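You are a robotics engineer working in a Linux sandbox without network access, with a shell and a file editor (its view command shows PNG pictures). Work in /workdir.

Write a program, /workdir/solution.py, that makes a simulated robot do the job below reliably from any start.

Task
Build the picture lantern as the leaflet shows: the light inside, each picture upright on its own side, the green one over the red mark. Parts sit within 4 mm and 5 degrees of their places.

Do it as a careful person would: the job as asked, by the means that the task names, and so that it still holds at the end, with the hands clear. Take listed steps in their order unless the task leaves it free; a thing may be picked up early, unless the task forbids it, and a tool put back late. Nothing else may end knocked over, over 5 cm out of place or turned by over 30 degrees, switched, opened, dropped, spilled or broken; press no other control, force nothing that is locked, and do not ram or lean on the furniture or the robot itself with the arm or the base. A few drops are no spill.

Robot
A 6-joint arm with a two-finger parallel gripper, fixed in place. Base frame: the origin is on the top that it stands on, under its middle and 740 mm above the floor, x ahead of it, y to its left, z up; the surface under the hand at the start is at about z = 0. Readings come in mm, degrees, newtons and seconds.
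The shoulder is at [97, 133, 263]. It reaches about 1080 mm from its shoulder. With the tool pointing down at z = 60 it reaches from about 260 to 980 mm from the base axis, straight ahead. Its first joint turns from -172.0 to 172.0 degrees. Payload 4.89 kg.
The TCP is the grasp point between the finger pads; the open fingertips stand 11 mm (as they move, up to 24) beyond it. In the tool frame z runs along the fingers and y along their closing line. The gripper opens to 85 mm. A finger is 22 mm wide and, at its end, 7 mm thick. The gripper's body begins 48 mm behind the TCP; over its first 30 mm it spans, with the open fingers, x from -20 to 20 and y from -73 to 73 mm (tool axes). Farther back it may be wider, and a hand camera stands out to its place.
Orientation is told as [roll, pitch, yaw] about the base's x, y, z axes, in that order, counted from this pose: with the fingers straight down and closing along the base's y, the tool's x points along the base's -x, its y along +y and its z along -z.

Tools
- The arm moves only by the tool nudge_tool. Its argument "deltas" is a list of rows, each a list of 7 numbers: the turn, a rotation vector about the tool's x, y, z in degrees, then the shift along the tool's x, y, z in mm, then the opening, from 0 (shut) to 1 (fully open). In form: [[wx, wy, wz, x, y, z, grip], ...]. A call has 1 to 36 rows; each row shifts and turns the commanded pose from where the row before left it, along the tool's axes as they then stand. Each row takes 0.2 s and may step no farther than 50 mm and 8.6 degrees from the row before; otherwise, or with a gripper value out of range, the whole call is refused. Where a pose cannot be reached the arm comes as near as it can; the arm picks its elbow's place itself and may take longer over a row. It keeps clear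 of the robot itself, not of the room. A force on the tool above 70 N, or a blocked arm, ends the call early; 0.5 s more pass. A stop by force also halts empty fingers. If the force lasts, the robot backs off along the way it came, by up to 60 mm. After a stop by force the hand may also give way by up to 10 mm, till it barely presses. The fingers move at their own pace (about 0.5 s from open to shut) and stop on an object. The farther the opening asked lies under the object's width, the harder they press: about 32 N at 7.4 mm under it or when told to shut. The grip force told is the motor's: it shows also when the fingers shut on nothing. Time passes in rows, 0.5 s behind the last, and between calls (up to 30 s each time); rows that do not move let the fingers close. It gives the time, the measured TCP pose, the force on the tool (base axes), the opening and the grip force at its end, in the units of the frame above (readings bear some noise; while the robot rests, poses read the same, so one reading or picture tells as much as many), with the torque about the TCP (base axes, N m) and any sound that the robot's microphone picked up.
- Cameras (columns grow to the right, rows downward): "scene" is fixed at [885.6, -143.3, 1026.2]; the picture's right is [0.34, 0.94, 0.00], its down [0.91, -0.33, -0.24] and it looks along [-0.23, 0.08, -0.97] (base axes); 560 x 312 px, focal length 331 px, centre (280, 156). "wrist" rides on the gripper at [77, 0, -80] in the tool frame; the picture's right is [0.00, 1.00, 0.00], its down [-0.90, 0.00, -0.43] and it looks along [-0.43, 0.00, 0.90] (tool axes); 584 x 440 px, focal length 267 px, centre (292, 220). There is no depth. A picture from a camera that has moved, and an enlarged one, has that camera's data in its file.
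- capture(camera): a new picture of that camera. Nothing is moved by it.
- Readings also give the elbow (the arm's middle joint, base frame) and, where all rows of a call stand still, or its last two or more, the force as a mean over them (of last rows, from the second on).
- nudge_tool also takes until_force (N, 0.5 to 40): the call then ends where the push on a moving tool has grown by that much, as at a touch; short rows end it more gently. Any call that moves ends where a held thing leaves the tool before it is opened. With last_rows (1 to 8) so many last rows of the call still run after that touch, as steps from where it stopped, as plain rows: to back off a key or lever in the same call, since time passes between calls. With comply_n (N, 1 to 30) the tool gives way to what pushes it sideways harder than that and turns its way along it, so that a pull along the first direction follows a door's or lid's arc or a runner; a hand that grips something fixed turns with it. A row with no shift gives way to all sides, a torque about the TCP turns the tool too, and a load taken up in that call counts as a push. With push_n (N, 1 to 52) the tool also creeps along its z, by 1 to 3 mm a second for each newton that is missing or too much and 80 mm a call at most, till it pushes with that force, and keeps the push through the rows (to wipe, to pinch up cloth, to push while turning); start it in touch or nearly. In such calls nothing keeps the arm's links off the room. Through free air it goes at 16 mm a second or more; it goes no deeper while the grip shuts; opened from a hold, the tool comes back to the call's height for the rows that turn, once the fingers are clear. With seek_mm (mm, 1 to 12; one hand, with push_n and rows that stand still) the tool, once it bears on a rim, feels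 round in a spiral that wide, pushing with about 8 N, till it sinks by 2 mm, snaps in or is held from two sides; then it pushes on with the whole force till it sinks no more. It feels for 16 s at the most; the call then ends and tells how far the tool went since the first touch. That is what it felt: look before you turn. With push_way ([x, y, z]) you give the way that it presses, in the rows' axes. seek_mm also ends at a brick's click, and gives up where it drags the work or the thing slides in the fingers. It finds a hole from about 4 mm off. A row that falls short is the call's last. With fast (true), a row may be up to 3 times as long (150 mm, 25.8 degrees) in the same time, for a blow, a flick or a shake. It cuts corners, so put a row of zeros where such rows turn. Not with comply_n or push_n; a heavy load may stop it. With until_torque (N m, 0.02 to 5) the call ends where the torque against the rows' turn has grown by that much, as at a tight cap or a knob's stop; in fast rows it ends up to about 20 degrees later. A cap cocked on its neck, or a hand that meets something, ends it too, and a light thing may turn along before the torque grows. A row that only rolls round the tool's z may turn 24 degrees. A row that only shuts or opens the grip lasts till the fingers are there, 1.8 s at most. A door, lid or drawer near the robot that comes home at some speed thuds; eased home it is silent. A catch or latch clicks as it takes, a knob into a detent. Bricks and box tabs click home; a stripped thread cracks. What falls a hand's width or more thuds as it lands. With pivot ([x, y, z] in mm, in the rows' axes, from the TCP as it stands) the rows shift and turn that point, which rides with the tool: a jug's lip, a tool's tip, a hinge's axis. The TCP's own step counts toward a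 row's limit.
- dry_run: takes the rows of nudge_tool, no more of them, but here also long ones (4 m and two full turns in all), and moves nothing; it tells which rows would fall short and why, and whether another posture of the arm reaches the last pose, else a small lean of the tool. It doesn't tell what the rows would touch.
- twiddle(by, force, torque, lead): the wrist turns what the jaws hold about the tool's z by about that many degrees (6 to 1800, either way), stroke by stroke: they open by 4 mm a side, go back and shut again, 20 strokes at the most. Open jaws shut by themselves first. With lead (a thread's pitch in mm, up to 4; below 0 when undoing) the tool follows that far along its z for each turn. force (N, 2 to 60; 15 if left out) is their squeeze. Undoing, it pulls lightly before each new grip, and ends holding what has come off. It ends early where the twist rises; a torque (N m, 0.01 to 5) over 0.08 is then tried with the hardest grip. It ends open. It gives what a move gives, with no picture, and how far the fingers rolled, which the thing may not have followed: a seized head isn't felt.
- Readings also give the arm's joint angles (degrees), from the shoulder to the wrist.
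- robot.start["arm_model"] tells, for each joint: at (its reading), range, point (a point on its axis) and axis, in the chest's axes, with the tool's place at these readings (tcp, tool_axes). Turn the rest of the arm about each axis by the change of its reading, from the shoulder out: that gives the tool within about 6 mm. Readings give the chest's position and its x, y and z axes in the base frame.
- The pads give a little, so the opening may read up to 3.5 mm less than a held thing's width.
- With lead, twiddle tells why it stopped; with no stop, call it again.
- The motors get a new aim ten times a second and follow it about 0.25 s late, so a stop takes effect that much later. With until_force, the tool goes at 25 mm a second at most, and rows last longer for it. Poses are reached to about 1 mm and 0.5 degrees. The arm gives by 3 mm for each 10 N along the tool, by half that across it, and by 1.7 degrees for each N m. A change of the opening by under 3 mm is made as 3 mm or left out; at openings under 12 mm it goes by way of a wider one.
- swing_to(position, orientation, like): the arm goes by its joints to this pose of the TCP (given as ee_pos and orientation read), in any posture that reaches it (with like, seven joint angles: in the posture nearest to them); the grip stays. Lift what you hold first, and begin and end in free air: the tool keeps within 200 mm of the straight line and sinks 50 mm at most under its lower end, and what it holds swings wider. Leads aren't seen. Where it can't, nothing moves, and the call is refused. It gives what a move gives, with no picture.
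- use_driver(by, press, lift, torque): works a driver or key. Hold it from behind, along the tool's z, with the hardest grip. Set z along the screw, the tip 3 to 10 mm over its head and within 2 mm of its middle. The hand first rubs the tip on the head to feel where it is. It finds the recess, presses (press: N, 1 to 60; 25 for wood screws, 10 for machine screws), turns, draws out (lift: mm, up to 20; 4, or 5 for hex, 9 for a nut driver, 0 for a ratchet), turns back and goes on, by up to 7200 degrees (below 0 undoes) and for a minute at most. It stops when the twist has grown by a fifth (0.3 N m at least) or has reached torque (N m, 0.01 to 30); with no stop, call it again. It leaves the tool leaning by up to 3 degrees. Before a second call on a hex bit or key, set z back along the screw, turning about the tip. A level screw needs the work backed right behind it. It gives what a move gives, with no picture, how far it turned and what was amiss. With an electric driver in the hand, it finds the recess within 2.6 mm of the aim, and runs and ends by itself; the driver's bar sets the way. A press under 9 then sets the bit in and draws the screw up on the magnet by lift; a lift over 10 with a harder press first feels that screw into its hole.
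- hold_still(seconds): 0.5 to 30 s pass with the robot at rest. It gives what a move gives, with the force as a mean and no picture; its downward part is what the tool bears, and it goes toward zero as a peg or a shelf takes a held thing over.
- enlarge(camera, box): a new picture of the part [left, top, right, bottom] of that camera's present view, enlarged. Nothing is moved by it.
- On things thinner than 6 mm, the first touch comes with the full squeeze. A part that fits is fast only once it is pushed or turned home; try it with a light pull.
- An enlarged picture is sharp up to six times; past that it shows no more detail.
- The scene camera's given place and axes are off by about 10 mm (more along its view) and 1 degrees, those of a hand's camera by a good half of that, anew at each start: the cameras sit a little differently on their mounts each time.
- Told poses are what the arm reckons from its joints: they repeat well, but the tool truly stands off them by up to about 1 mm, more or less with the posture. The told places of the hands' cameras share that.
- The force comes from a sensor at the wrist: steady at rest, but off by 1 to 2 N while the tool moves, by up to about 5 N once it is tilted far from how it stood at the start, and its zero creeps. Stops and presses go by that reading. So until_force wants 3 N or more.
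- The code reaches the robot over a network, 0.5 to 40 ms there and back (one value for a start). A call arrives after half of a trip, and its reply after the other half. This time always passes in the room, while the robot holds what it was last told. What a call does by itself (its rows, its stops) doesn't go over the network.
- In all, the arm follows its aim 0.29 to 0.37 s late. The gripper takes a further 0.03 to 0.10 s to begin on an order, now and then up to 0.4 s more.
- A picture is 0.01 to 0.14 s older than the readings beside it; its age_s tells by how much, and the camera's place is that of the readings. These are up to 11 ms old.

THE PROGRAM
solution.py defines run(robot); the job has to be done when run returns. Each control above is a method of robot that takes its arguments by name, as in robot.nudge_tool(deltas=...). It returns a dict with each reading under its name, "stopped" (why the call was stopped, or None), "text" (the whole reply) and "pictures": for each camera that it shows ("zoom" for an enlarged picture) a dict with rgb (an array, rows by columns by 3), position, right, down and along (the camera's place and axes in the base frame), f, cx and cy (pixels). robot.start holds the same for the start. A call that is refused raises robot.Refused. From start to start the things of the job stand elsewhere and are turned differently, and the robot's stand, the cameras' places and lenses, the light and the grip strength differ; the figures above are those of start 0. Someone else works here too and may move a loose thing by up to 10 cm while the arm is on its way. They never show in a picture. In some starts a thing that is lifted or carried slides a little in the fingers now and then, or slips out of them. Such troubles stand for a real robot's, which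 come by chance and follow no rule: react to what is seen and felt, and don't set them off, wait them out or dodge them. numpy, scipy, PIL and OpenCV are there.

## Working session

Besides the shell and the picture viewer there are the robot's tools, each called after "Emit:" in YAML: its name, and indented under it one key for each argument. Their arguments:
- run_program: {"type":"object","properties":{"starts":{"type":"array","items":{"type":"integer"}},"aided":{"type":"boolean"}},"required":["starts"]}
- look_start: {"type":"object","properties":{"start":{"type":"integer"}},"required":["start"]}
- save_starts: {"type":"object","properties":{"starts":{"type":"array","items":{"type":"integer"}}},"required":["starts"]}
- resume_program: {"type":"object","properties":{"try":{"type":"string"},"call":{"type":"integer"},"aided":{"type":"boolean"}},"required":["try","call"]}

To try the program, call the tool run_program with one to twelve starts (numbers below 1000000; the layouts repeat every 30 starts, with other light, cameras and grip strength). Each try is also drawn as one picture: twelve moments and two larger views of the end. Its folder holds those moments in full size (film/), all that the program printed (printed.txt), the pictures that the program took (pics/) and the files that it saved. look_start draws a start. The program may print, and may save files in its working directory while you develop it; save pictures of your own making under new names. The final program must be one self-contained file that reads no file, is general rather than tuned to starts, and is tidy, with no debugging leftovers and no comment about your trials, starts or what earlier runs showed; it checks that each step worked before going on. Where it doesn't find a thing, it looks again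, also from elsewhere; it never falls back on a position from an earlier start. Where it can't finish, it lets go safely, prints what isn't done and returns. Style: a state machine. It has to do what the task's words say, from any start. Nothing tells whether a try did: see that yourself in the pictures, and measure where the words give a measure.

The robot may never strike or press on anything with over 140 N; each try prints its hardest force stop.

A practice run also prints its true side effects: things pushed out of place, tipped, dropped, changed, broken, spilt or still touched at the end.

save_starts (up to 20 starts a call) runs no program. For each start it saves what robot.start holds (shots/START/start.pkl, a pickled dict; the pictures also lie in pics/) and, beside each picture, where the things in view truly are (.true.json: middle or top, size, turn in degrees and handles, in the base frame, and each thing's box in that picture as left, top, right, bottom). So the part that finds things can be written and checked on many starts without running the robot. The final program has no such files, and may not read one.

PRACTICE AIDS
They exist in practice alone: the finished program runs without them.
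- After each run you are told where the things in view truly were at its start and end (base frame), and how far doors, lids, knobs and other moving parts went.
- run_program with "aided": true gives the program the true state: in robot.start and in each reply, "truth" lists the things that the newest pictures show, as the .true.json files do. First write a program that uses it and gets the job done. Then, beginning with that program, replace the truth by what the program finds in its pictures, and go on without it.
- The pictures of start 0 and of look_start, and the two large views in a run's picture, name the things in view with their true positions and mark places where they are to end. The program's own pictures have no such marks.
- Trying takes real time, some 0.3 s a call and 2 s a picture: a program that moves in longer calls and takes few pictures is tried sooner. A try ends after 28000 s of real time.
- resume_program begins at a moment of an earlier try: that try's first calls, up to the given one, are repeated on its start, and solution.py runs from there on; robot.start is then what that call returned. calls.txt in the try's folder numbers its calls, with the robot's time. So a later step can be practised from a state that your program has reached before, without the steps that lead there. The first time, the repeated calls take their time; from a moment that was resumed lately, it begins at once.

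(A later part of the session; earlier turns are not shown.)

View /workdir/dev/m.png

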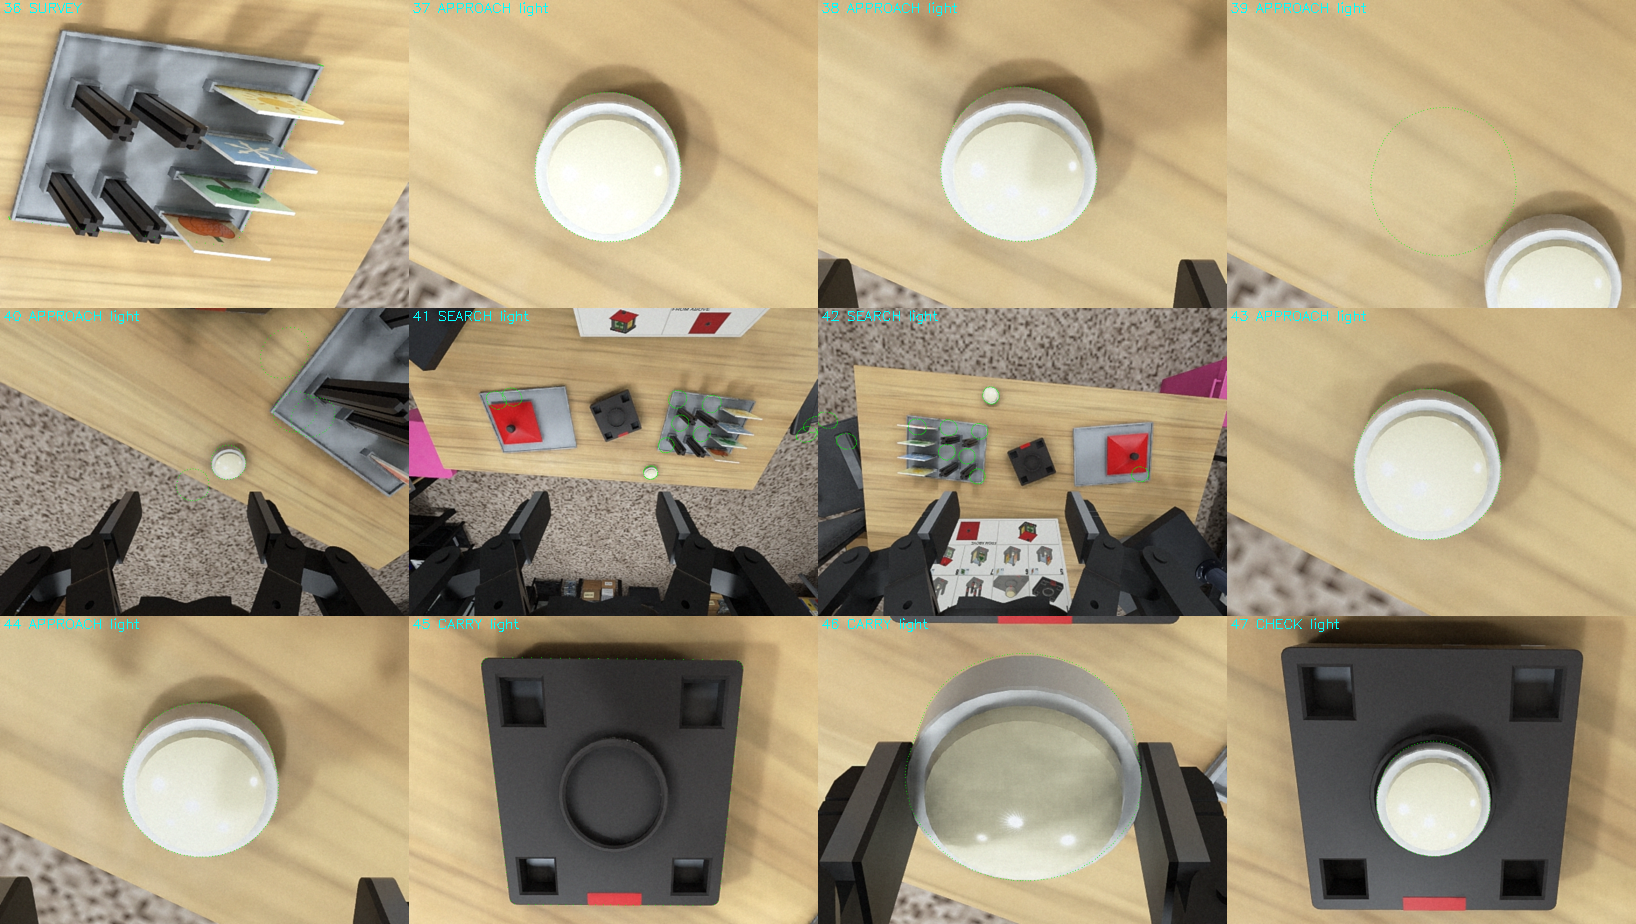

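```bash
cd /workdir && cat dev/build.sh && cat src/a_head.py && cat src/b_arm.py
```

```text
#!/bin/sh
cd /workdir
if [ "$1" = final ]; then cat src/*.py > solution.py; else cat src/*.py dev/hooks.py $1 > solution.py; fi
python3 -m py_compile solution.py && wc -l solution.py
"""Builds the picture lantern: light, four posts, four pictures, roof.

Lengths are in mm and angles in degrees. Poses are 4 x 4 matrices.
"""
import copy
import itertools
from collections import Counter
from dataclasses import dataclass
from enum import Enum, auto

import cv2
import numpy as np
from scipy.ndimage import gaussian_filter1d
from scipy.optimize import linear_sum_assignment
from scipy.spatial.transform import Rotation

X, Y, Z = np.eye(3)
FINGERS_DOWN = np.diag([-1.0, 1.0, -1.0, 1.0])
FULL_OPENING = 85.0


class Trouble(Exception):
    """A step did not work out."""


# ---------------------------------------------------------------- geometry

def pose(at=(0, 0, 0), yaw=0.0, pitch=0.0, roll=0.0):
    result = np.eye(4)
    result[:3, :3] = Rotation.from_euler('ZYX', [yaw, pitch, roll], degrees=True).as_matrix()
    result[:3, 3] = at
    return result


def hand_pose(at, yaw, pitch=0.0, roll=0.0):
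    return pose(at, yaw, pitch, roll) @ FINGERS_DOWN


def screw(values):
    """The pose made of a shift and a rotation vector."""
    result = np.eye(4)
    result[:3, :3] = cv2.Rodrigues(np.radians(np.asarray(values[3:6], float)))[0]
    result[:3, 3] = values[:3]
    return result


def unscrew(frame):
    return np.r_[frame[:3, 3], Rotation.from_matrix(frame[:3, :3]).as_rotvec(degrees=True)]


def inverse(frame):
    return np.linalg.inv(frame)


def carry(frame, points):
    return np.asarray(points) @ frame[:3, :3].T + frame[:3, 3]


def shifted(frame, by):
    result = frame.copy()
    result[:3, 3] += by
    return result


def place_of(frame):
    return frame[:3, 3].copy()


def yaw_of(frame):
    return np.degrees(np.arctan2(frame[1, 0], frame[0, 0]))


def tilt_of(frame):
    return np.degrees(np.arccos(np.clip(frame[2, 2], -1, 1)))


def heading(angle):
    return np.array([np.cos(np.radians(angle)), np.sin(np.radians(angle)), 0.0])


def bearing(vector):
    return np.degrees(np.arctan2(vector[1], vector[0]))


def nearest(angle, to, period=360.0):
    return to + (angle - to + period / 2) % period - period / 2


def at_height(point, height):
    return np.array([point[0], point[1], height], float)


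def upright(frame, height=0.0):
    return pose(at_height(place_of(frame), height), yaw_of(frame))


def length(vector):
    return float(np.linalg.norm(vector))


def grid(*axes):
    return np.stack(np.meshgrid(*axes, indexing='ij'), -1).reshape(-1, len(axes)).astype(float)


def span(reach, step):
    count = int(np.ceil(reach / step))
    return np.arange(-count, count + 1) * float(step)


# --------------------------------------------------------------------- arm

class Arm:
    """Moves the tool to poses in the base frame and keeps the newest readings."""

    ROW_TIME = 0.2
    ROWS_PER_CALL = 36
    TURN_PER_ROW = 7.5
    MOST_TWIST = 165.0

    def __init__(self, robot):
        self.robot = robot
        points = np.array(robot.start['arm_model']['point'], float)
        axes = np.array(robot.start['arm_model']['axis'], float)
        self.column = at_height(points[0], 0)
        self.sideways = (points[-1] - points[0]) @ axes[1]
        self.tool_length = 242.0
        self.take(robot.start)
        self.aim = self.pose.copy()
        self.asked_opening = FULL_OPENING

    def take(self, reply):
        roll, pitch, yaw = reply['orientation']
        self.pose = hand_pose(reply['ee_pos'], yaw, pitch, roll)
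        self.opening = reply['opening']
        self.force = np.array(reply['force'], float)
        self.text = reply['text']
        self.stopped = reply['stopped']

    @property
    def place(self):
        return place_of(self.pose)

    @property
    def frame(self):
        return self.pose

    def swing(self, tool):
        """The first joint's angle with the tool at this pose."""
        wrist = carry(tool, -self.tool_length * Z) - self.column
        return bearing(wrist) - np.degrees(np.arcsin(min(1.0, self.sideways / length(wrist[:2]))))

    def angles(self, tool):
        """Yaw, pitch and roll; the yaw is counted so that the wrist stays within its range."""
        angles = Rotation.from_matrix((tool @ FINGERS_DOWN)[:3, :3]).as_euler('ZYX', degrees=True)
        angles[0] = nearest(angles[0], self.swing(tool))
        return angles

    def twist(self, tool):
        """How far the wrist is turned from the middle of its range."""
        return abs(self.angles(tool)[0] - self.swing(tool))

    def path(self, start, goal, speed):
        first, last = self.angles(start), self.angles(goal)
        way = place_of(goal) - place_of(start)
        turn = max(length(last - first), length(unscrew(inverse(start) @ goal)[3:]))
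        count = max(1, int(np.ceil(max(length(way) / (speed * self.ROW_TIME), turn / self.TURN_PER_ROW))))
        weights = np.ones(count)
        if count > 1 and speed > 60:
            weights = np.r_[0.5, np.ones(count - 1), 0.5]
        return [hand_pose(place_of(start) + share * way, *(first + share * (last - first)))
                for share in np.cumsum(weights) / weights.sum()]

    def rows(self, poses):
        steps = [unscrew(inverse(before) @ after) for before, after in zip([self.aim] + poses, poses)]
        return [[float(v) for v in (*step[3:], *step[:3], self.asked_opening / FULL_OPENING)] for step in steps]

    def send(self, poses, **options):
        """Runs one call through these poses; tells whether it ran to its end."""
        start = self.aim
        self.take(self.robot.nudge_tool(deltas=self.rows(poses), **options))
        miss = unscrew(inverse(poses[-1]) @ self.pose)
        if self.stopped and "on the row's line" in self.stopped:
            way = place_of(poses[-1]) - place_of(start)
            self.aim = shifted(start, way * ((self.place - place_of(start)) @ way) / max(way @ way, 1e-9))
        elif self.stopped or 'out of reach' in self.text or length(miss[:3]) > 12 or length(miss[3:]) > 3:
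            self.aim = self.pose.copy()
        else:
            free = length(self.force) < 3.5
            self.aim = poses[-1] @ screw(miss * (0.15 if free else 0.0))
            return True
        return False

    def reaches(self, *goals):
        """Whether the arm can go by way of these poses."""
        if max(map(self.twist, goals)) > self.MOST_TWIST:
            return False
        poses = []
        for start, goal in zip((self.aim,) + goals, goals):
            poses += self.path(start, goal, 500)[::-6][::-1]
        try:
            return 'every row is in reach' in self.robot.dry_run(deltas=self.rows(poses))['text']
        except self.robot.Refused:
            return False

    def move(self, *goals, speed=200.0):
        """Goes through free air by way of these poses, and comes to rest."""
        poses = []
        for start, goal in zip((self.aim,) + goals, goals):
            poses += self.path(start, goal, speed)
        poses.append(goals[-1])
        for first in range(0, len(poses), self.ROWS_PER_CALL):
            if not self.send(poses[first:first + self.ROWS_PER_CALL]):
                raise Trouble('a move ended early (%s)' % (self.stopped or 'out of reach'))

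    def route(self, goal, height):
        """The way up to a clear height, across, and down to the goal."""
        if length((place_of(goal) - self.place)[:2]) < 25 and length(self.angles(goal) - self.angles(self.aim)) < 15:
            return [goal]
        return [shifted(end, Z * (height - end[2, 3])) for end in (self.aim, goal) if end[2, 3] < height - 1] + [goal]

    def travel(self, goal, height, speed=200.0):
        self.move(*self.route(goal, height), speed=speed)

    def shift(self, by, speed=100.0):
        self.move(shifted(self.aim, by), speed=speed)

    def feel(self, by, force, speed=20.0):
        """Goes straight on until it meets this force; tells whether it met it."""
        poses = self.path(self.aim, shifted(self.aim, by), speed)
        for first in range(0, len(poses), self.ROWS_PER_CALL):
            if not self.send(poses[first:first + self.ROWS_PER_CALL], until_force=force):
                if self.stopped and 'as much as was asked' in self.stopped:
                    return True
                raise Trouble('a move ended early (%s)' % (self.stopped or 'out of reach'))
        return False

    def descend(self, goal, point, height, force, speed=20.0):
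        """Feels its way to this height over the goal, steering a point of the tool onto the goal's plumb line."""
        return self.feel(carry(goal, point) + Z * height - carry(self.pose, point), force, speed)

    def set_opening(self, opening):
        self.asked_opening = float(np.clip(opening, 0, FULL_OPENING))
        self.send([self.aim])
```

```bash
cd /workdir && cat src/c_vision.py
```

```text
# ------------------------------------------------------------------ vision

DARK, RED, GREY, WHITE = np.array([[-1.5, 0, 0.75], [1, -1, 0], [-1, 0, 1], [0, 0, 1]], np.float32)


def block(half_x, half_y, low, high):
    return grid((-half_x, half_x), (-half_y, half_y), (low, high))


def circle(radius, height, count=36):
    return np.array([at_height(radius * heading(angle), height) for angle in np.arange(count) * 360 / count])


def border(half_x, half_y, height, margin=0.0, count=4):
    """Points along a rectangle's sides, set out from them by the margin."""
    shares = np.linspace(-0.75, 0.75, count)
    return np.vstack([grid((-half_x - margin, half_x + margin), shares * half_y, (height,)),
                      grid(shares * half_x, (-half_y - margin, half_y + margin), (height,))])


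def fingertip_reach(opening):
    return float(np.interp(opening, (20, 50, 70, FULL_OPENING), (25, 21, 16, 11)))


def hand_solids(opening, margin=0.0):
    """Convex pieces that cover the gripper, in the tool frame."""
    inner, tip = opening / 2 - margin, fingertip_reach(opening) + margin
    solids = [block(38, 45, -100, -62 + margin)]
    for side in (-1, 1):
        pad = grid((-12, 12), (inner, opening / 2 + 9 + margin), (tip, tip - 40))
        links = np.vstack([grid((-14, 14), (inner + 5, opening / 2 + 21 + margin), (tip - 18,)),
                           grid((-20, 20), (inner + 2, opening / 2 + 33 + margin), (tip - 44,)),
                           grid((-20, 20), (5, 75), (-65,))])
        solids += [pad * (1, side, 1), links * (1, side, 1)]
    return solids


def falling(profiles, blur):
    """How steeply half-pixel profiles fall, to the pixel."""
    return -2 * gaussian_filter1d(profiles, 2 * blur, axis=1, order=1, mode='nearest')


@dataclass
class Shape:
    """A convex outline, the colour weights in which it stands out, and pairs of points on and beside it."""
    corners: np.ndarray
    tone: np.ndarray
    inner: np.ndarray = None
    outer: np.ndarray = None
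    contrast: float = 0.4
    period: float = 90.0
    sunk: bool = False
    bulk: np.ndarray = None

    def __post_init__(self):
        if self.bulk is None:
            self.bulk = self.corners


@dataclass
class Match:
    """A fitted pose, the share of the outline that was in view, and the share of that which lay on an edge."""
    frame: np.ndarray
    seen: float
    support: float

    def holds(self, support=0.6, seen=0.4):
        return self.support >= support and self.seen >= seen


class View:
    """A picture with its camera and a mask of the pixels that nothing known hides."""

    def __init__(self, picture, mount=np.eye(4)):
        self.rgb = picture['rgb'].astype(np.float32)
        self.told = pose(picture['position'])
        axes = np.column_stack([picture[name] for name in ('right', 'down', 'along')])
        self.told[:3, :3] = Rotation.from_matrix(axes).as_matrix()
        self.camera = self.told @ mount
        self.focal = picture['f']
        self.centre = np.array([picture['cx'], picture['cy']]) - 0.5
        self.free = np.pad(np.ones(np.subtract(self.rgb.shape[:2], 4), np.uint8), 2)

    def project(self, points, camera=None):
        local = carry(inverse(self.camera if camera is None else camera), points)
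        return self.centre + self.focal * local[..., :2] / np.maximum(local[..., 2:], 1.0)

    def behind(self, solids):
        """The same view with these convex things masked."""
        other = copy.copy(self)
        other.free = self.free.copy()
        for solid in solids:
            hull = cv2.convexHull(np.int32(np.clip(self.project(solid), -30000, 30000)))
            cv2.fillConvexPoly(other.free, hull, 0)
        return other

    def pick(self, image, pixels):
        rows = np.clip(np.rint(pixels[..., 1]), 0, image.shape[0] - 1).astype(np.intp)
        columns = np.clip(np.rint(pixels[..., 0]), 0, image.shape[1] - 1).astype(np.intp)
        return image[rows, columns]

    def shows(self, points):
        return self.pick(self.free, self.project(points)) > 0

    def colours(self, points):
        """Logarithmic colours, whose differences don't depend on exposure or cast."""
        return np.log(self.pick(cv2.blur(self.rgb, (3, 3)), self.project(points)) + 8)

    def scores(self, shape, frame, shifts):
        """From -1 to 1: how well the shape stands out at this pose, for each shift of it."""
        image = np.log(cv2.blur(self.rgb, (3, 3)) + 8) @ shape.tone
        image[self.free == 0] = np.nan
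        inner, outer = (self.pick(image, self.project(carry(frame, points) + shifts[:, None]))
                        for points in (shape.inner, shape.outer))
        votes = np.clip((inner - outer) / shape.contrast, -1, 1)
        return np.nansum(votes, 1) / np.maximum(np.isfinite(votes).sum(1), 0.7 * len(shape.inner))

    def search(self, shape, around, reach, step, yaws, count=3):
        """The best distinct poses of a shape within reach of a point, each with its score."""
        shifts = grid(span(reach, step), span(reach, step), (0,))
        shifts = shifts[np.linalg.norm(shifts, axis=1) <= reach + step / 2]
        table = np.array([self.scores(shape, pose(around, yaw), shifts) for yaw in yaws])
        found = []
        for _ in range(count):
            near_best = np.argwhere(table >= table.max() - 0.02)
            turn, index = np.unravel_index(table.argmax(), table.shape)
            ties = near_best[np.linalg.norm(shifts[near_best[:, 1]] - shifts[index], axis=1) < 3 * step]
            yaw = np.mean(nearest(np.asarray(yaws)[ties[:, 0]], yaws[turn], shape.period))
            found.append((table.max(), pose(around + shifts[ties[:, 1]].mean(0), yaw)))
            table[:, np.linalg.norm(shifts - shifts[index], axis=1) < 4 * step] = -1
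        return found

    def outline(self, shape, frame):
        """Points of the shape along its silhouette, with their outward directions in the picture."""
        pixels = self.project(carry(frame, shape.corners))
        ring = cv2.convexHull(np.float32(pixels), returnPoints=False).ravel()
        low = shape.corners[:, 2] == shape.corners[:, 2].min()
        points, normals = [], []
        for first, second in zip(ring, np.roll(ring, -1)):
            side = pixels[second] - pixels[first]
            if (shape.sunk and low[first] and low[second]) or length(side) < 1:
                continue
            normal = np.array([side[1], -side[0]]) / length(side)
            normal *= np.sign(normal @ (pixels[first] - pixels.mean(0)))
            count = int(np.clip(length(side) / 4, 1 if len(ring) > 8 else 6, 24))
            for share in 0.04 + 0.92 * (np.arange(count) + 0.5) / count:
                points.append(shape.corners[first] + share * (shape.corners[second] - shape.corners[first]))
                normals.append(normal)
        return np.reshape(points, (-1, 3)), np.reshape(normals, (-1, 2))

    def trace(self, shape, frame, reach):
        """Looks across the silhouette, up to reach pixels, for the shape's edge."""
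        points, normals = self.outline(shape, frame)
        pixels = self.project(carry(frame, points))
        offsets = span(reach + 8, 0.5)
        across = pixels[:, None] + normals[:, None] * offsets[:, None]
        along = (normals[:, ::-1] * (1, -1))[:, None]
        profile = np.mean([cv2.remap(self.rgb, np.float32(across + side * along), None, cv2.INTER_LINEAR,
                                     borderMode=cv2.BORDER_REPLICATE) for side in (-1, 0, 1)], 0)
        fall = falling(profile @ shape.tone, 1)
        relative = np.log(profile + 10) @ shape.tone
        sharpness = falling(relative, 1) - falling(relative, 3.5)
        peaks = (fall >= np.roll(fall, 1, 1)) & (fall > np.roll(fall, -1, 1)) & (fall > 2.5) & (sharpness > 0.01)
        peaks &= (np.abs(offsets) <= reach) & (self.pick(self.free, across) > 0)
        best = np.where(peaks, sharpness * np.exp(-(offsets / reach) ** 2), 0).argmax(1)
        before, peak, after = (fall[np.arange(len(points)), best + step] for step in (-1, 0, 1))
        offset = offsets[best] + 0.25 * (before - after) / np.minimum(before - 2 * peak + after, -1e-6)
        shown = self.pick(self.free, pixels) > 0
        found = shown & peaks.any(1)
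        edge = pixels + normals * offset[:, None]
        return Edges(self, points[found], edge[found], normals[found], shown.sum(), len(points))

    def scale_at(self, frame):
        """Pixels to the mm."""
        return self.focal / length(place_of(frame) - place_of(self.camera))


@dataclass
class Edges:
    """Points of a shape and the edge pixels found for them in one view."""
    view: View
    points: np.ndarray
    pixels: np.ndarray
    normals: np.ndarray
    shown: int
    total: int

    def misses(self, frame, camera=None):
        return ((self.view.project(carry(frame, self.points), camera) - self.pixels) * self.normals).sum(1)


def narrowing(first, last=2.5):
    """Search ranges that shrink from the first to the last."""
    return np.geomspace(max(first, last), last, 2 + int(np.log2(max(first / last, 1)) * 1.5))


def robust_solution(misses, values, reach):
    """The values, each of which is expected within 1 of zero, that leave the most misses small."""
    scale = max(0.6, reach / 4)
    steps = np.eye(len(values))
    for _ in range(6):
        miss = misses(values)
        slopes = np.column_stack([(misses(values + 1e-3 * step) - miss) / 1e-3 for step in steps])
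        weighted = slopes.T / (scale ** 2 + miss ** 2) / 4
        values = values - np.linalg.solve(weighted @ slopes + steps, weighted @ miss + values)
    return values


def fit(view, shape, guess, spread, error, pivot=None, slack=1.5):
    """Fits a pose to the edges in a view.

    spread gives the freedom of its three shifts and three turns about the pivot, error how far off
    the outline may lie at first.
    """
    pivot = guess if pivot is None else pivot
    spread, rest = np.asarray(spread, float), inverse(pivot) @ guess
    free = np.eye(6)[spread > 0] * spread

    def frame_for(values):
        return pivot @ screw(values @ free) @ rest

    values = np.zeros(len(free))
    for reach in narrowing(error * view.scale_at(guess)):
        edges = view.trace(shape, frame_for(values), reach)
        values = robust_solution(lambda v: edges.misses(frame_for(v)), values, reach)
    frame = frame_for(values)
    on_edge = np.sum(np.abs(edges.misses(frame)) < slack)
    return Match(frame, edges.shown / max(edges.total, 1), on_edge / max(edges.shown, 1))


def spot(view, shape, around, reach, step, spread, yaws=None, count=3):
    """The matches of a shape within reach of a point, the best first."""
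    if yaws is None:
        yaws = np.arange(0, shape.period, np.degrees(1.5 * step / np.abs(shape.corners[:, :2]).max()))
    ranked = []
    for score, guess in view.search(shape, around, reach, step, yaws, count):
        if score > 0.5:
            match = fit(view, shape, guess, spread, 1.5 * step)
            score = view.scores(shape, match.frame, np.zeros((1, 3)))[0]
            if score > 0.5 and match.holds(0.7):
                ranked.append((-score - match.support, len(ranked), match))
    return [match for *_, match in sorted(ranked)]


def calibrate(views, shape, frames):
    """How the camera sits on its mount, from several views of one thing that stands on the table.

    frames holds the thing's pose as each view shows it. Gives the mount and the thing's Match.
    """
    free = np.diag([8, 8, 8, 1, 1, 1, 20, 20, 0, 0, 0, 5.0])
    free = free[free.any(1)]
    traced = [view.trace(shape, frame, 4) for view, frame in zip(views, frames)]

    def unpack(values):
        return screw((values @ free)[:6]), upright(frames[0]) @ screw((values @ free)[6:])

    def misses(values):
        mount, frame = unpack(values)
        return np.concatenate([edges.misses(frame, edges.view.told @ mount) for edges in traced])

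    values = np.zeros(len(free))
    for reach in (40, 10, 4, 2.5):
        values = robust_solution(misses, values, reach)
        mount, frame = unpack(values)
        for view in views:
            view.camera = view.told @ mount
        if reach <= 10:
            traced = [view.trace(shape, frame, 4) for view in views]
    support = min(np.sum(np.abs(edges.misses(frame)) < 2) / max(edges.shown, 1) for edges in traced)
    return mount, Match(frame, min(edges.shown / edges.total for edges in traced), support)


class Eye:
    """The wrist camera."""

    def __init__(self, robot, arm):
        self.robot, self.arm = robot, arm
        self.whole = View(robot.start['pictures']['wrist'])
        self.seat = inverse(arm.pose) @ self.whole.told
        self.mount = np.eye(4)
        self.doubt = 14.0

    def viewpoint(self, target, yaw, distance, pitch=0.0, slant=15.0):
        """The tool pose from which the camera sees the target this far off, clear of the fingers."""
        tool = hand_pose((0, 0, 0), yaw, pitch)
        sight = distance * np.array([-np.sin(np.radians(slant)), 0, np.cos(np.radians(slant))])
        return shifted(tool, target - carry(tool, place_of(self.seat) + sight))

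    def look(self, points=None, room=20.0):
        """A new view with the hand masked; it is enlarged on the points, with room around them, if any are given."""
        if points is None:
            picture = self.robot.capture(camera='wrist')['pictures']['wrist']
        else:
            points = np.reshape(points, (-1, 1, 3)) + room * np.vstack([np.eye(3), -np.eye(3)])
            pixels = self.whole.project(points.reshape(-1, 3), self.arm.pose @ self.seat @ self.mount)
            full = np.array(self.whole.rgb.shape[1::-1])
            low, high = np.clip(pixels.min(0), 0, full), np.clip(pixels.max(0), 0, full)
            size = full * np.clip(np.max((high - low) / full), 0.25, 1)
            corner = np.clip((low + high - size) / 2, 0, full - size)
            box = [int(v) for v in (*corner, *(corner + size))]
            picture = self.robot.enlarge(camera='wrist', box=box)['pictures']['zoom']
        hand = hand_solids(self.arm.opening, self.doubt)
        return View(picture, self.mount).behind(carry(self.arm.pose, solid) for solid in hand)
```

```bash
cd /workdir && cat src/d_things.py && cat dev/hooks.py && cat dev/load.py && cat dev/rv.py
```

```text
# ------------------------------------------------------------------ things
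# Each thing's frame lies under its middle, at its foot.

def rounded_square(half, radius, heights):
    corner = [(half - radius) * (X + Y) + radius * heading(angle) for angle in (0, 45, 90)]
    return np.vstack([carry(pose(Z * height, yaw), corner) for height in heights for yaw in (0, 90, 180, 270)])


BOARD = pose((0, -20.5, 136), roll=59.3)
BOARD_CORNERS = carry(BOARD, grid((-210, 210), (-150, 150), (0,)))
LEAFLET = Shape(BOARD_CORNERS, WHITE, carry(BOARD, border(210, 150, 0, -14, 10)),
                carry(BOARD, border(210, 150, 0, 18, 10)), contrast=0.3, period=360,
                bulk=np.vstack([BOARD_CORNERS, grid((-210, 210), (97,), (0,))]))
BASE = Shape(rounded_square(63, 4, (0, 26)), DARK, border(63, 63, 26, -8), border(63, 63, 14, 13),
             contrast=0.8, sunk=True, bulk=block(63, 63, 0, 26))
TRAY = Shape(block(130, 100, 0, 9.5), GREY, border(130, 100, 6, -10, 6), border(130, 100, 4, 12, 6),
             contrast=0.3, period=180, sunk=True)
LIGHT = Shape(np.vstack([circle(24.9, 2.6), circle(24.9, 16.7), circle(21.3, 22)]), WHITE, circle(15, 22, 12),
              circle(36, 10, 12), contrast=0.3, period=15, bulk=np.vstack([circle(27, 0, 8), circle(25, 24, 8)]))
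ROOF = Shape(block(66, 66, 8, 11.5), RED, border(66, 66, 16, -10), border(66, 66, 10, 10), contrast=0.7,
             bulk=np.vstack([block(66, 66, 0, 12), grid((-12, 12), (-12, 12), (60,))]))
POST = Shape(block(10, 10, 0, 120), DARK)
PANEL = Shape(block(39, 1.5, 0, 90), WHITE, period=180)

TRAY_FLOOR = 4.0
POST_HOLDERS = [pose((x, y, TRAY_FLOOR)) for x in (-95, -37) for y in (-45, 45)]
PANEL_SLOTS = [pose((66, y, TRAY_FLOOR)) for y in (-69, -23, 23, 69)]
RED_MARK = grid((-10, 0, 10), (-59,), (26,))


@dataclass(frozen=True)
class Handling:
    """How a kind of part is taken and seated."""
    width: float  # between the fingers
    opening: float  # to take it and to let it go
    grip: float  # the TCP's height over its foot
    entry: float  # how far it goes into its seat
    play: float  # how far short of its seat it may be let go


HANDLING = {
    'light': Handling(width=50, opening=72, grip=30, entry=7, play=3),
    'post': Handling(width=20, opening=40, grip=106, entry=20, play=8),
    'picture': Handling(width=3, opening=16, grip=81, entry=100, play=10),
    'roof': Handling(width=24, opening=52, grip=60, entry=8, play=3.5),
}

# The leaflet's steps: name, kind, shape and seat on the base, whose red mark is towards -y.
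STEPS = [('light', 'light', LIGHT, pose((0, 0, 26)))]
STEPS += [('post %d' % number, 'post', POST, pose((x, y, 6)))
          for number, (x, y) in enumerate(grid((-45, 45), (45, -45)), 1)]
STEPS += [('%s picture' % colour, 'picture', PANEL, pose(Z * 26, side) @ pose((0, -45, 0)))
          for colour, side in (('blue', 180), ('orange', -90), ('yellow', 90), ('green', 0))]
STEPS += [('roof', 'roof', ROOF, pose((0, 0, 118)))]

HUES = {'blue picture': (-1, 0, 1), 'orange picture': (2, -1, -1), 'yellow picture': (1, 1, -2),
        'green picture': (-1, 2, -1)}


class Thing:
    """Something with a shape; its pose, once known, is kept relative to what bears it."""

    def __init__(self, name, shape):
        self.name, self.shape = name, shape
        self.local = self.bearer = None

    @property
    def frame(self):
        return self.local if self.bearer is None else self.bearer.frame @ self.local

    @property
    def solid(self):
        return carry(self.frame, self.shape.bulk)

    def put(self, frame, bearer=None):
        self.bearer = bearer
        self.local = frame if bearer is None else inverse(bearer.frame) @ frame


class Part(Thing):
    def __init__(self, name, kind, shape, seat):
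        super().__init__(name, shape)
        self.kind, self.handling, self.seat = kind, HANDLING[kind], seat


def cloud(solids):
    """Points that fill the edges and diagonals of convex solids."""
    shares = np.linspace(0, 1, 15)[:, None]
    lines = [first + shares * (second - first) for solid in solids for first, second in itertools.combinations(solid, 2)]
    return np.vstack(lines)


def hand_gap(tool, opening, points):
    """The least distance of these points from the hand and its camera."""
    local = carry(inverse(tool), points)
    local[:, 1] = np.abs(local[:, 1])
    half, tip = opening / 2, fingertip_reach(opening)
    boxes = [((-11, half, -200), (11, half + 8, tip)), ((-14, half, -200), (14, half + 20, tip - 18)),
             ((-20, 0, -200), (20, half + 32, tip - 42)), ((-40, -73, -200), (40, 73, -48)),
             ((0, -30, -200), (100, 30, -60))]
    return min(np.maximum(np.subtract(low, local), local - high).max(1).min() for low, high in boxes)


# ================= development hooks (not part of the final file) =================
import pickle, time as _time
_LOG=dict(views=[],fits=[],calls=[]); _NOW=dict(state='',part='',b=None,truth=None); _OUT=open('trace.txt','w')
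np.set_printoptions(precision=1,suppress=True,linewidth=200)
def _say(*a): print(*a,file=_OUT,flush=True)
_View_init=View.__init__
def _vi(self,picture,mount=np.eye(4)):
    _View_init(self,picture,mount); self.id=len(_LOG['views']); b=_NOW['b']
    _LOG['views'].append(dict(pic=picture,mount=mount,state=_NOW['state'],part=_NOW['part'],truth=_NOW['truth'],
        tool=b.arm.pose if b else None,opening=b.arm.opening if b else None,doubt=b.eye.doubt if b else None,
        world={t.name:(t.frame,getattr(t.bearer,'name','hand' if t.bearer else None)) for t in ([b.leaflet,b.base,b.tray]+b.parts if b else []) if t.local is not None}))
View.__init__=_vi
_fit=fit
def fit(view,shape,guess,spread,error,*a,**k):
    m=_fit(view,shape,guess,spread,error,*a,**k)
    name=next((n for n,v in globals().items() if v is shape),'?')
    _LOG['fits'].append(dict(view=view.id,shape=name,guess=guess,spread=spread,error=error,frame=m.frame,seen=m.seen,support=m.support))
    piv=k.get('pivot',guess)
    _say('    fit v%d %s seen %.2f sup %.2f d'%(view.id,name,m.seen,m.support),unscrew(inverse(piv)@m.frame@inverse(guess)@piv),'at',place_of(m.frame),'yaw %.1f tilt %.1f'%(yaw_of(m.frame),tilt_of(m.frame)))
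    return m
class _Spy:
    def __init__(s,r): s.r=r; s.start=r.start; s.Refused=r.Refused; s.n=0
    def __getattr__(s,name):
        f=getattr(s.r,name)
        def g(**k):
            r=f(**k); s.n+=1
            if 'truth' in r and name in('capture','enlarge'): _NOW['truth']=r['truth']
            if name=='nudge_tool':
                extra=[l for l in r['text'].split('\n') if any(w in l for w in ('heard','leant','reach','left the','slid','slip'))]
                _say('  #%d'%s.n,len(k['deltas']),'rows',k.get('until_force',''),np.array(r['ee_pos']),np.array(r['orientation']),'F',np.array(r['force']),'op',r['opening'],'t %.0f'%r['clock'],(r['stopped'] or '')[:150],' | '.join(extra)[:200])
            if name=='dry_run' and 'every row' not in r['text']: _say('  dry:',r['text'][:200].replace('\n',' '))
            return r
        return g
def _wrap(st):
    f=getattr(Builder,st.name.lower())
    def g(self):
        _NOW['state']=st.name; _NOW['part']=self.part.name if self.part else ''
        _say(st.name,_NOW['part'],'call',self.robot.n)
        try:
            r=f(self)
        except Exception as e:
            _say('  !!',repr(e)); raise
        if st.name=='CALIBRATE': _say('  mount',unscrew(self.eye.mount))
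        if st.name=='CARRY' and self.part.bearer is self.arm: _say('  in hand',place_of(self.part.local),'tilt %.1f'%(180-tilt_of(self.part.local)))
        return r
    setattr(Builder,st.name.lower(),g)
for _st in State:
    if hasattr(Builder,_st.name.lower()): _wrap(_st)
def run(robot):
    t=_time.time()
    b=Builder(_Spy(robot)); _NOW['b']=b
    try: b.run()
    finally:
        for v in _LOG['views']:
            v['pic']=dict(v['pic']); v['pic']['rgb']=cv2.imencode('.png',v['pic']['rgb'])[1]
        pickle.dump(_LOG,open('log.pkl','wb'))
        print('calls',b.robot.n,'pictures',len(_LOG['views']),'real s',round(_time.time()-t))
import pickle,glob,json,time,sys,os
G={}
for f in sorted(glob.glob('/workdir/src/*.py')):
    exec(compile(open(f).read(),f,'exec'),globals())
np.set_printoptions(precision=2,suppress=True,linewidth=200)
LOGS={int(f.split('start')[1]):f for f in ['runs/010_start20']+['runs/011_start%d'%s for s in (12,2,29,3,23,27,5,14)]}
def getlog(s): return pickle.load(open('/workdir/'+LOGS[s]+'/log.pkl','rb'))
def T(tr,n): return [t for t in tr if t['name']==n]
def tpose(t,z=None):
    return pose(at_height(t['centre'],t['foot_top_z'][0] if z is None else z),t['yaw'])
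def wview(e,mount=np.eye(4),margin=1.5):
    return View(e['pic'],mount).behind([carry(e['tool'],s) for s in hand_solids(e['opening'],margin)])
def draw(view,items,sc=1,mask=True):
    im=view.rgb[...,::-1].copy()
    if mask: im[view.free==0]=im[view.free==0]*0.75+np.array([60,0,30])
    im=cv2.resize(np.uint8(np.clip(im,0,255)),None,fx=sc,fy=sc,interpolation=cv2.INTER_CUBIC)
    for shape,fr in items:
        pts,_=view.outline(shape,fr)
        for p in view.project(carry(fr,pts)):
            cv2.circle(im,tuple(int(v) for v in np.clip((p+.5)*sc,-9999,9999)),1 if sc>1 else 0,(0,255,0),-1)
    return im
def save(ims,cols,name='m'):
    h=max(i.shape[0] for i in ims); w=max(i.shape[1] for i in ims)
    ims=[cv2.copyMakeBorder(i,0,h-i.shape[0],0,w-i.shape[1],0) for i in ims]
    while len(ims)%cols: ims.append(np.zeros_like(ims[0]))
    cv2.imwrite('/workdir/dev/%s.png'%name,np.vstack([np.hstack(ims[i:i+cols]) for i in range(0,len(ims),cols)]))
exec(open('/workdir/dev/load.py').read())
def runlog(name):
    L=pickle.load(open(glob.glob('/workdir/runs/%s*/log.pkl'%name if 'start' not in name else '/workdir/runs/%s/log.pkl'%name)[0],'rb'))
    for v in L['views']: v['pic']['rgb']=cv2.imdecode(v['pic']['rgb'],1)
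    return L
def vw(L,i):
    e=L['views'][i]; v=View(e['pic'],e['mount'])
    return v.behind([carry(e['tool'],s) for s in hand_solids(e['opening'],e['doubt'])]) if e['tool'] is not None and e['pic']['rgb'].shape[0]==440 else v
if __name__=='__main__' and sys.argv[0].endswith('rv.py'):
    L=runlog(sys.argv[1]); sc=float(sys.argv[2]); cols=int(sys.argv[3]); ids=[]
    for a in sys.argv[4:]:
        ids+=list(range(int(a.split('-')[0]),int(a.split('-')[1])+1)) if '-' in a else [int(a)]
    ims=[]
    for i in ids:
        if i>=len(L['views']): break
        v=vw(L,i); fs=[(globals()[f['shape']],f['frame']) for f in L['fits'] if f['view']==i and f['shape']!='?']
        im=draw(v,fs,2,False); im=cv2.resize(im,None,fx=sc/2,fy=sc/2,interpolation=cv2.INTER_AREA)
        cv2.putText(im,'%d %s %s'%(i,L['views'][i]['state'],L['views'][i]['part']),(3,12),0,0.45,(255,255,0),1); ims.append(im)
    save(ims,cols)
```

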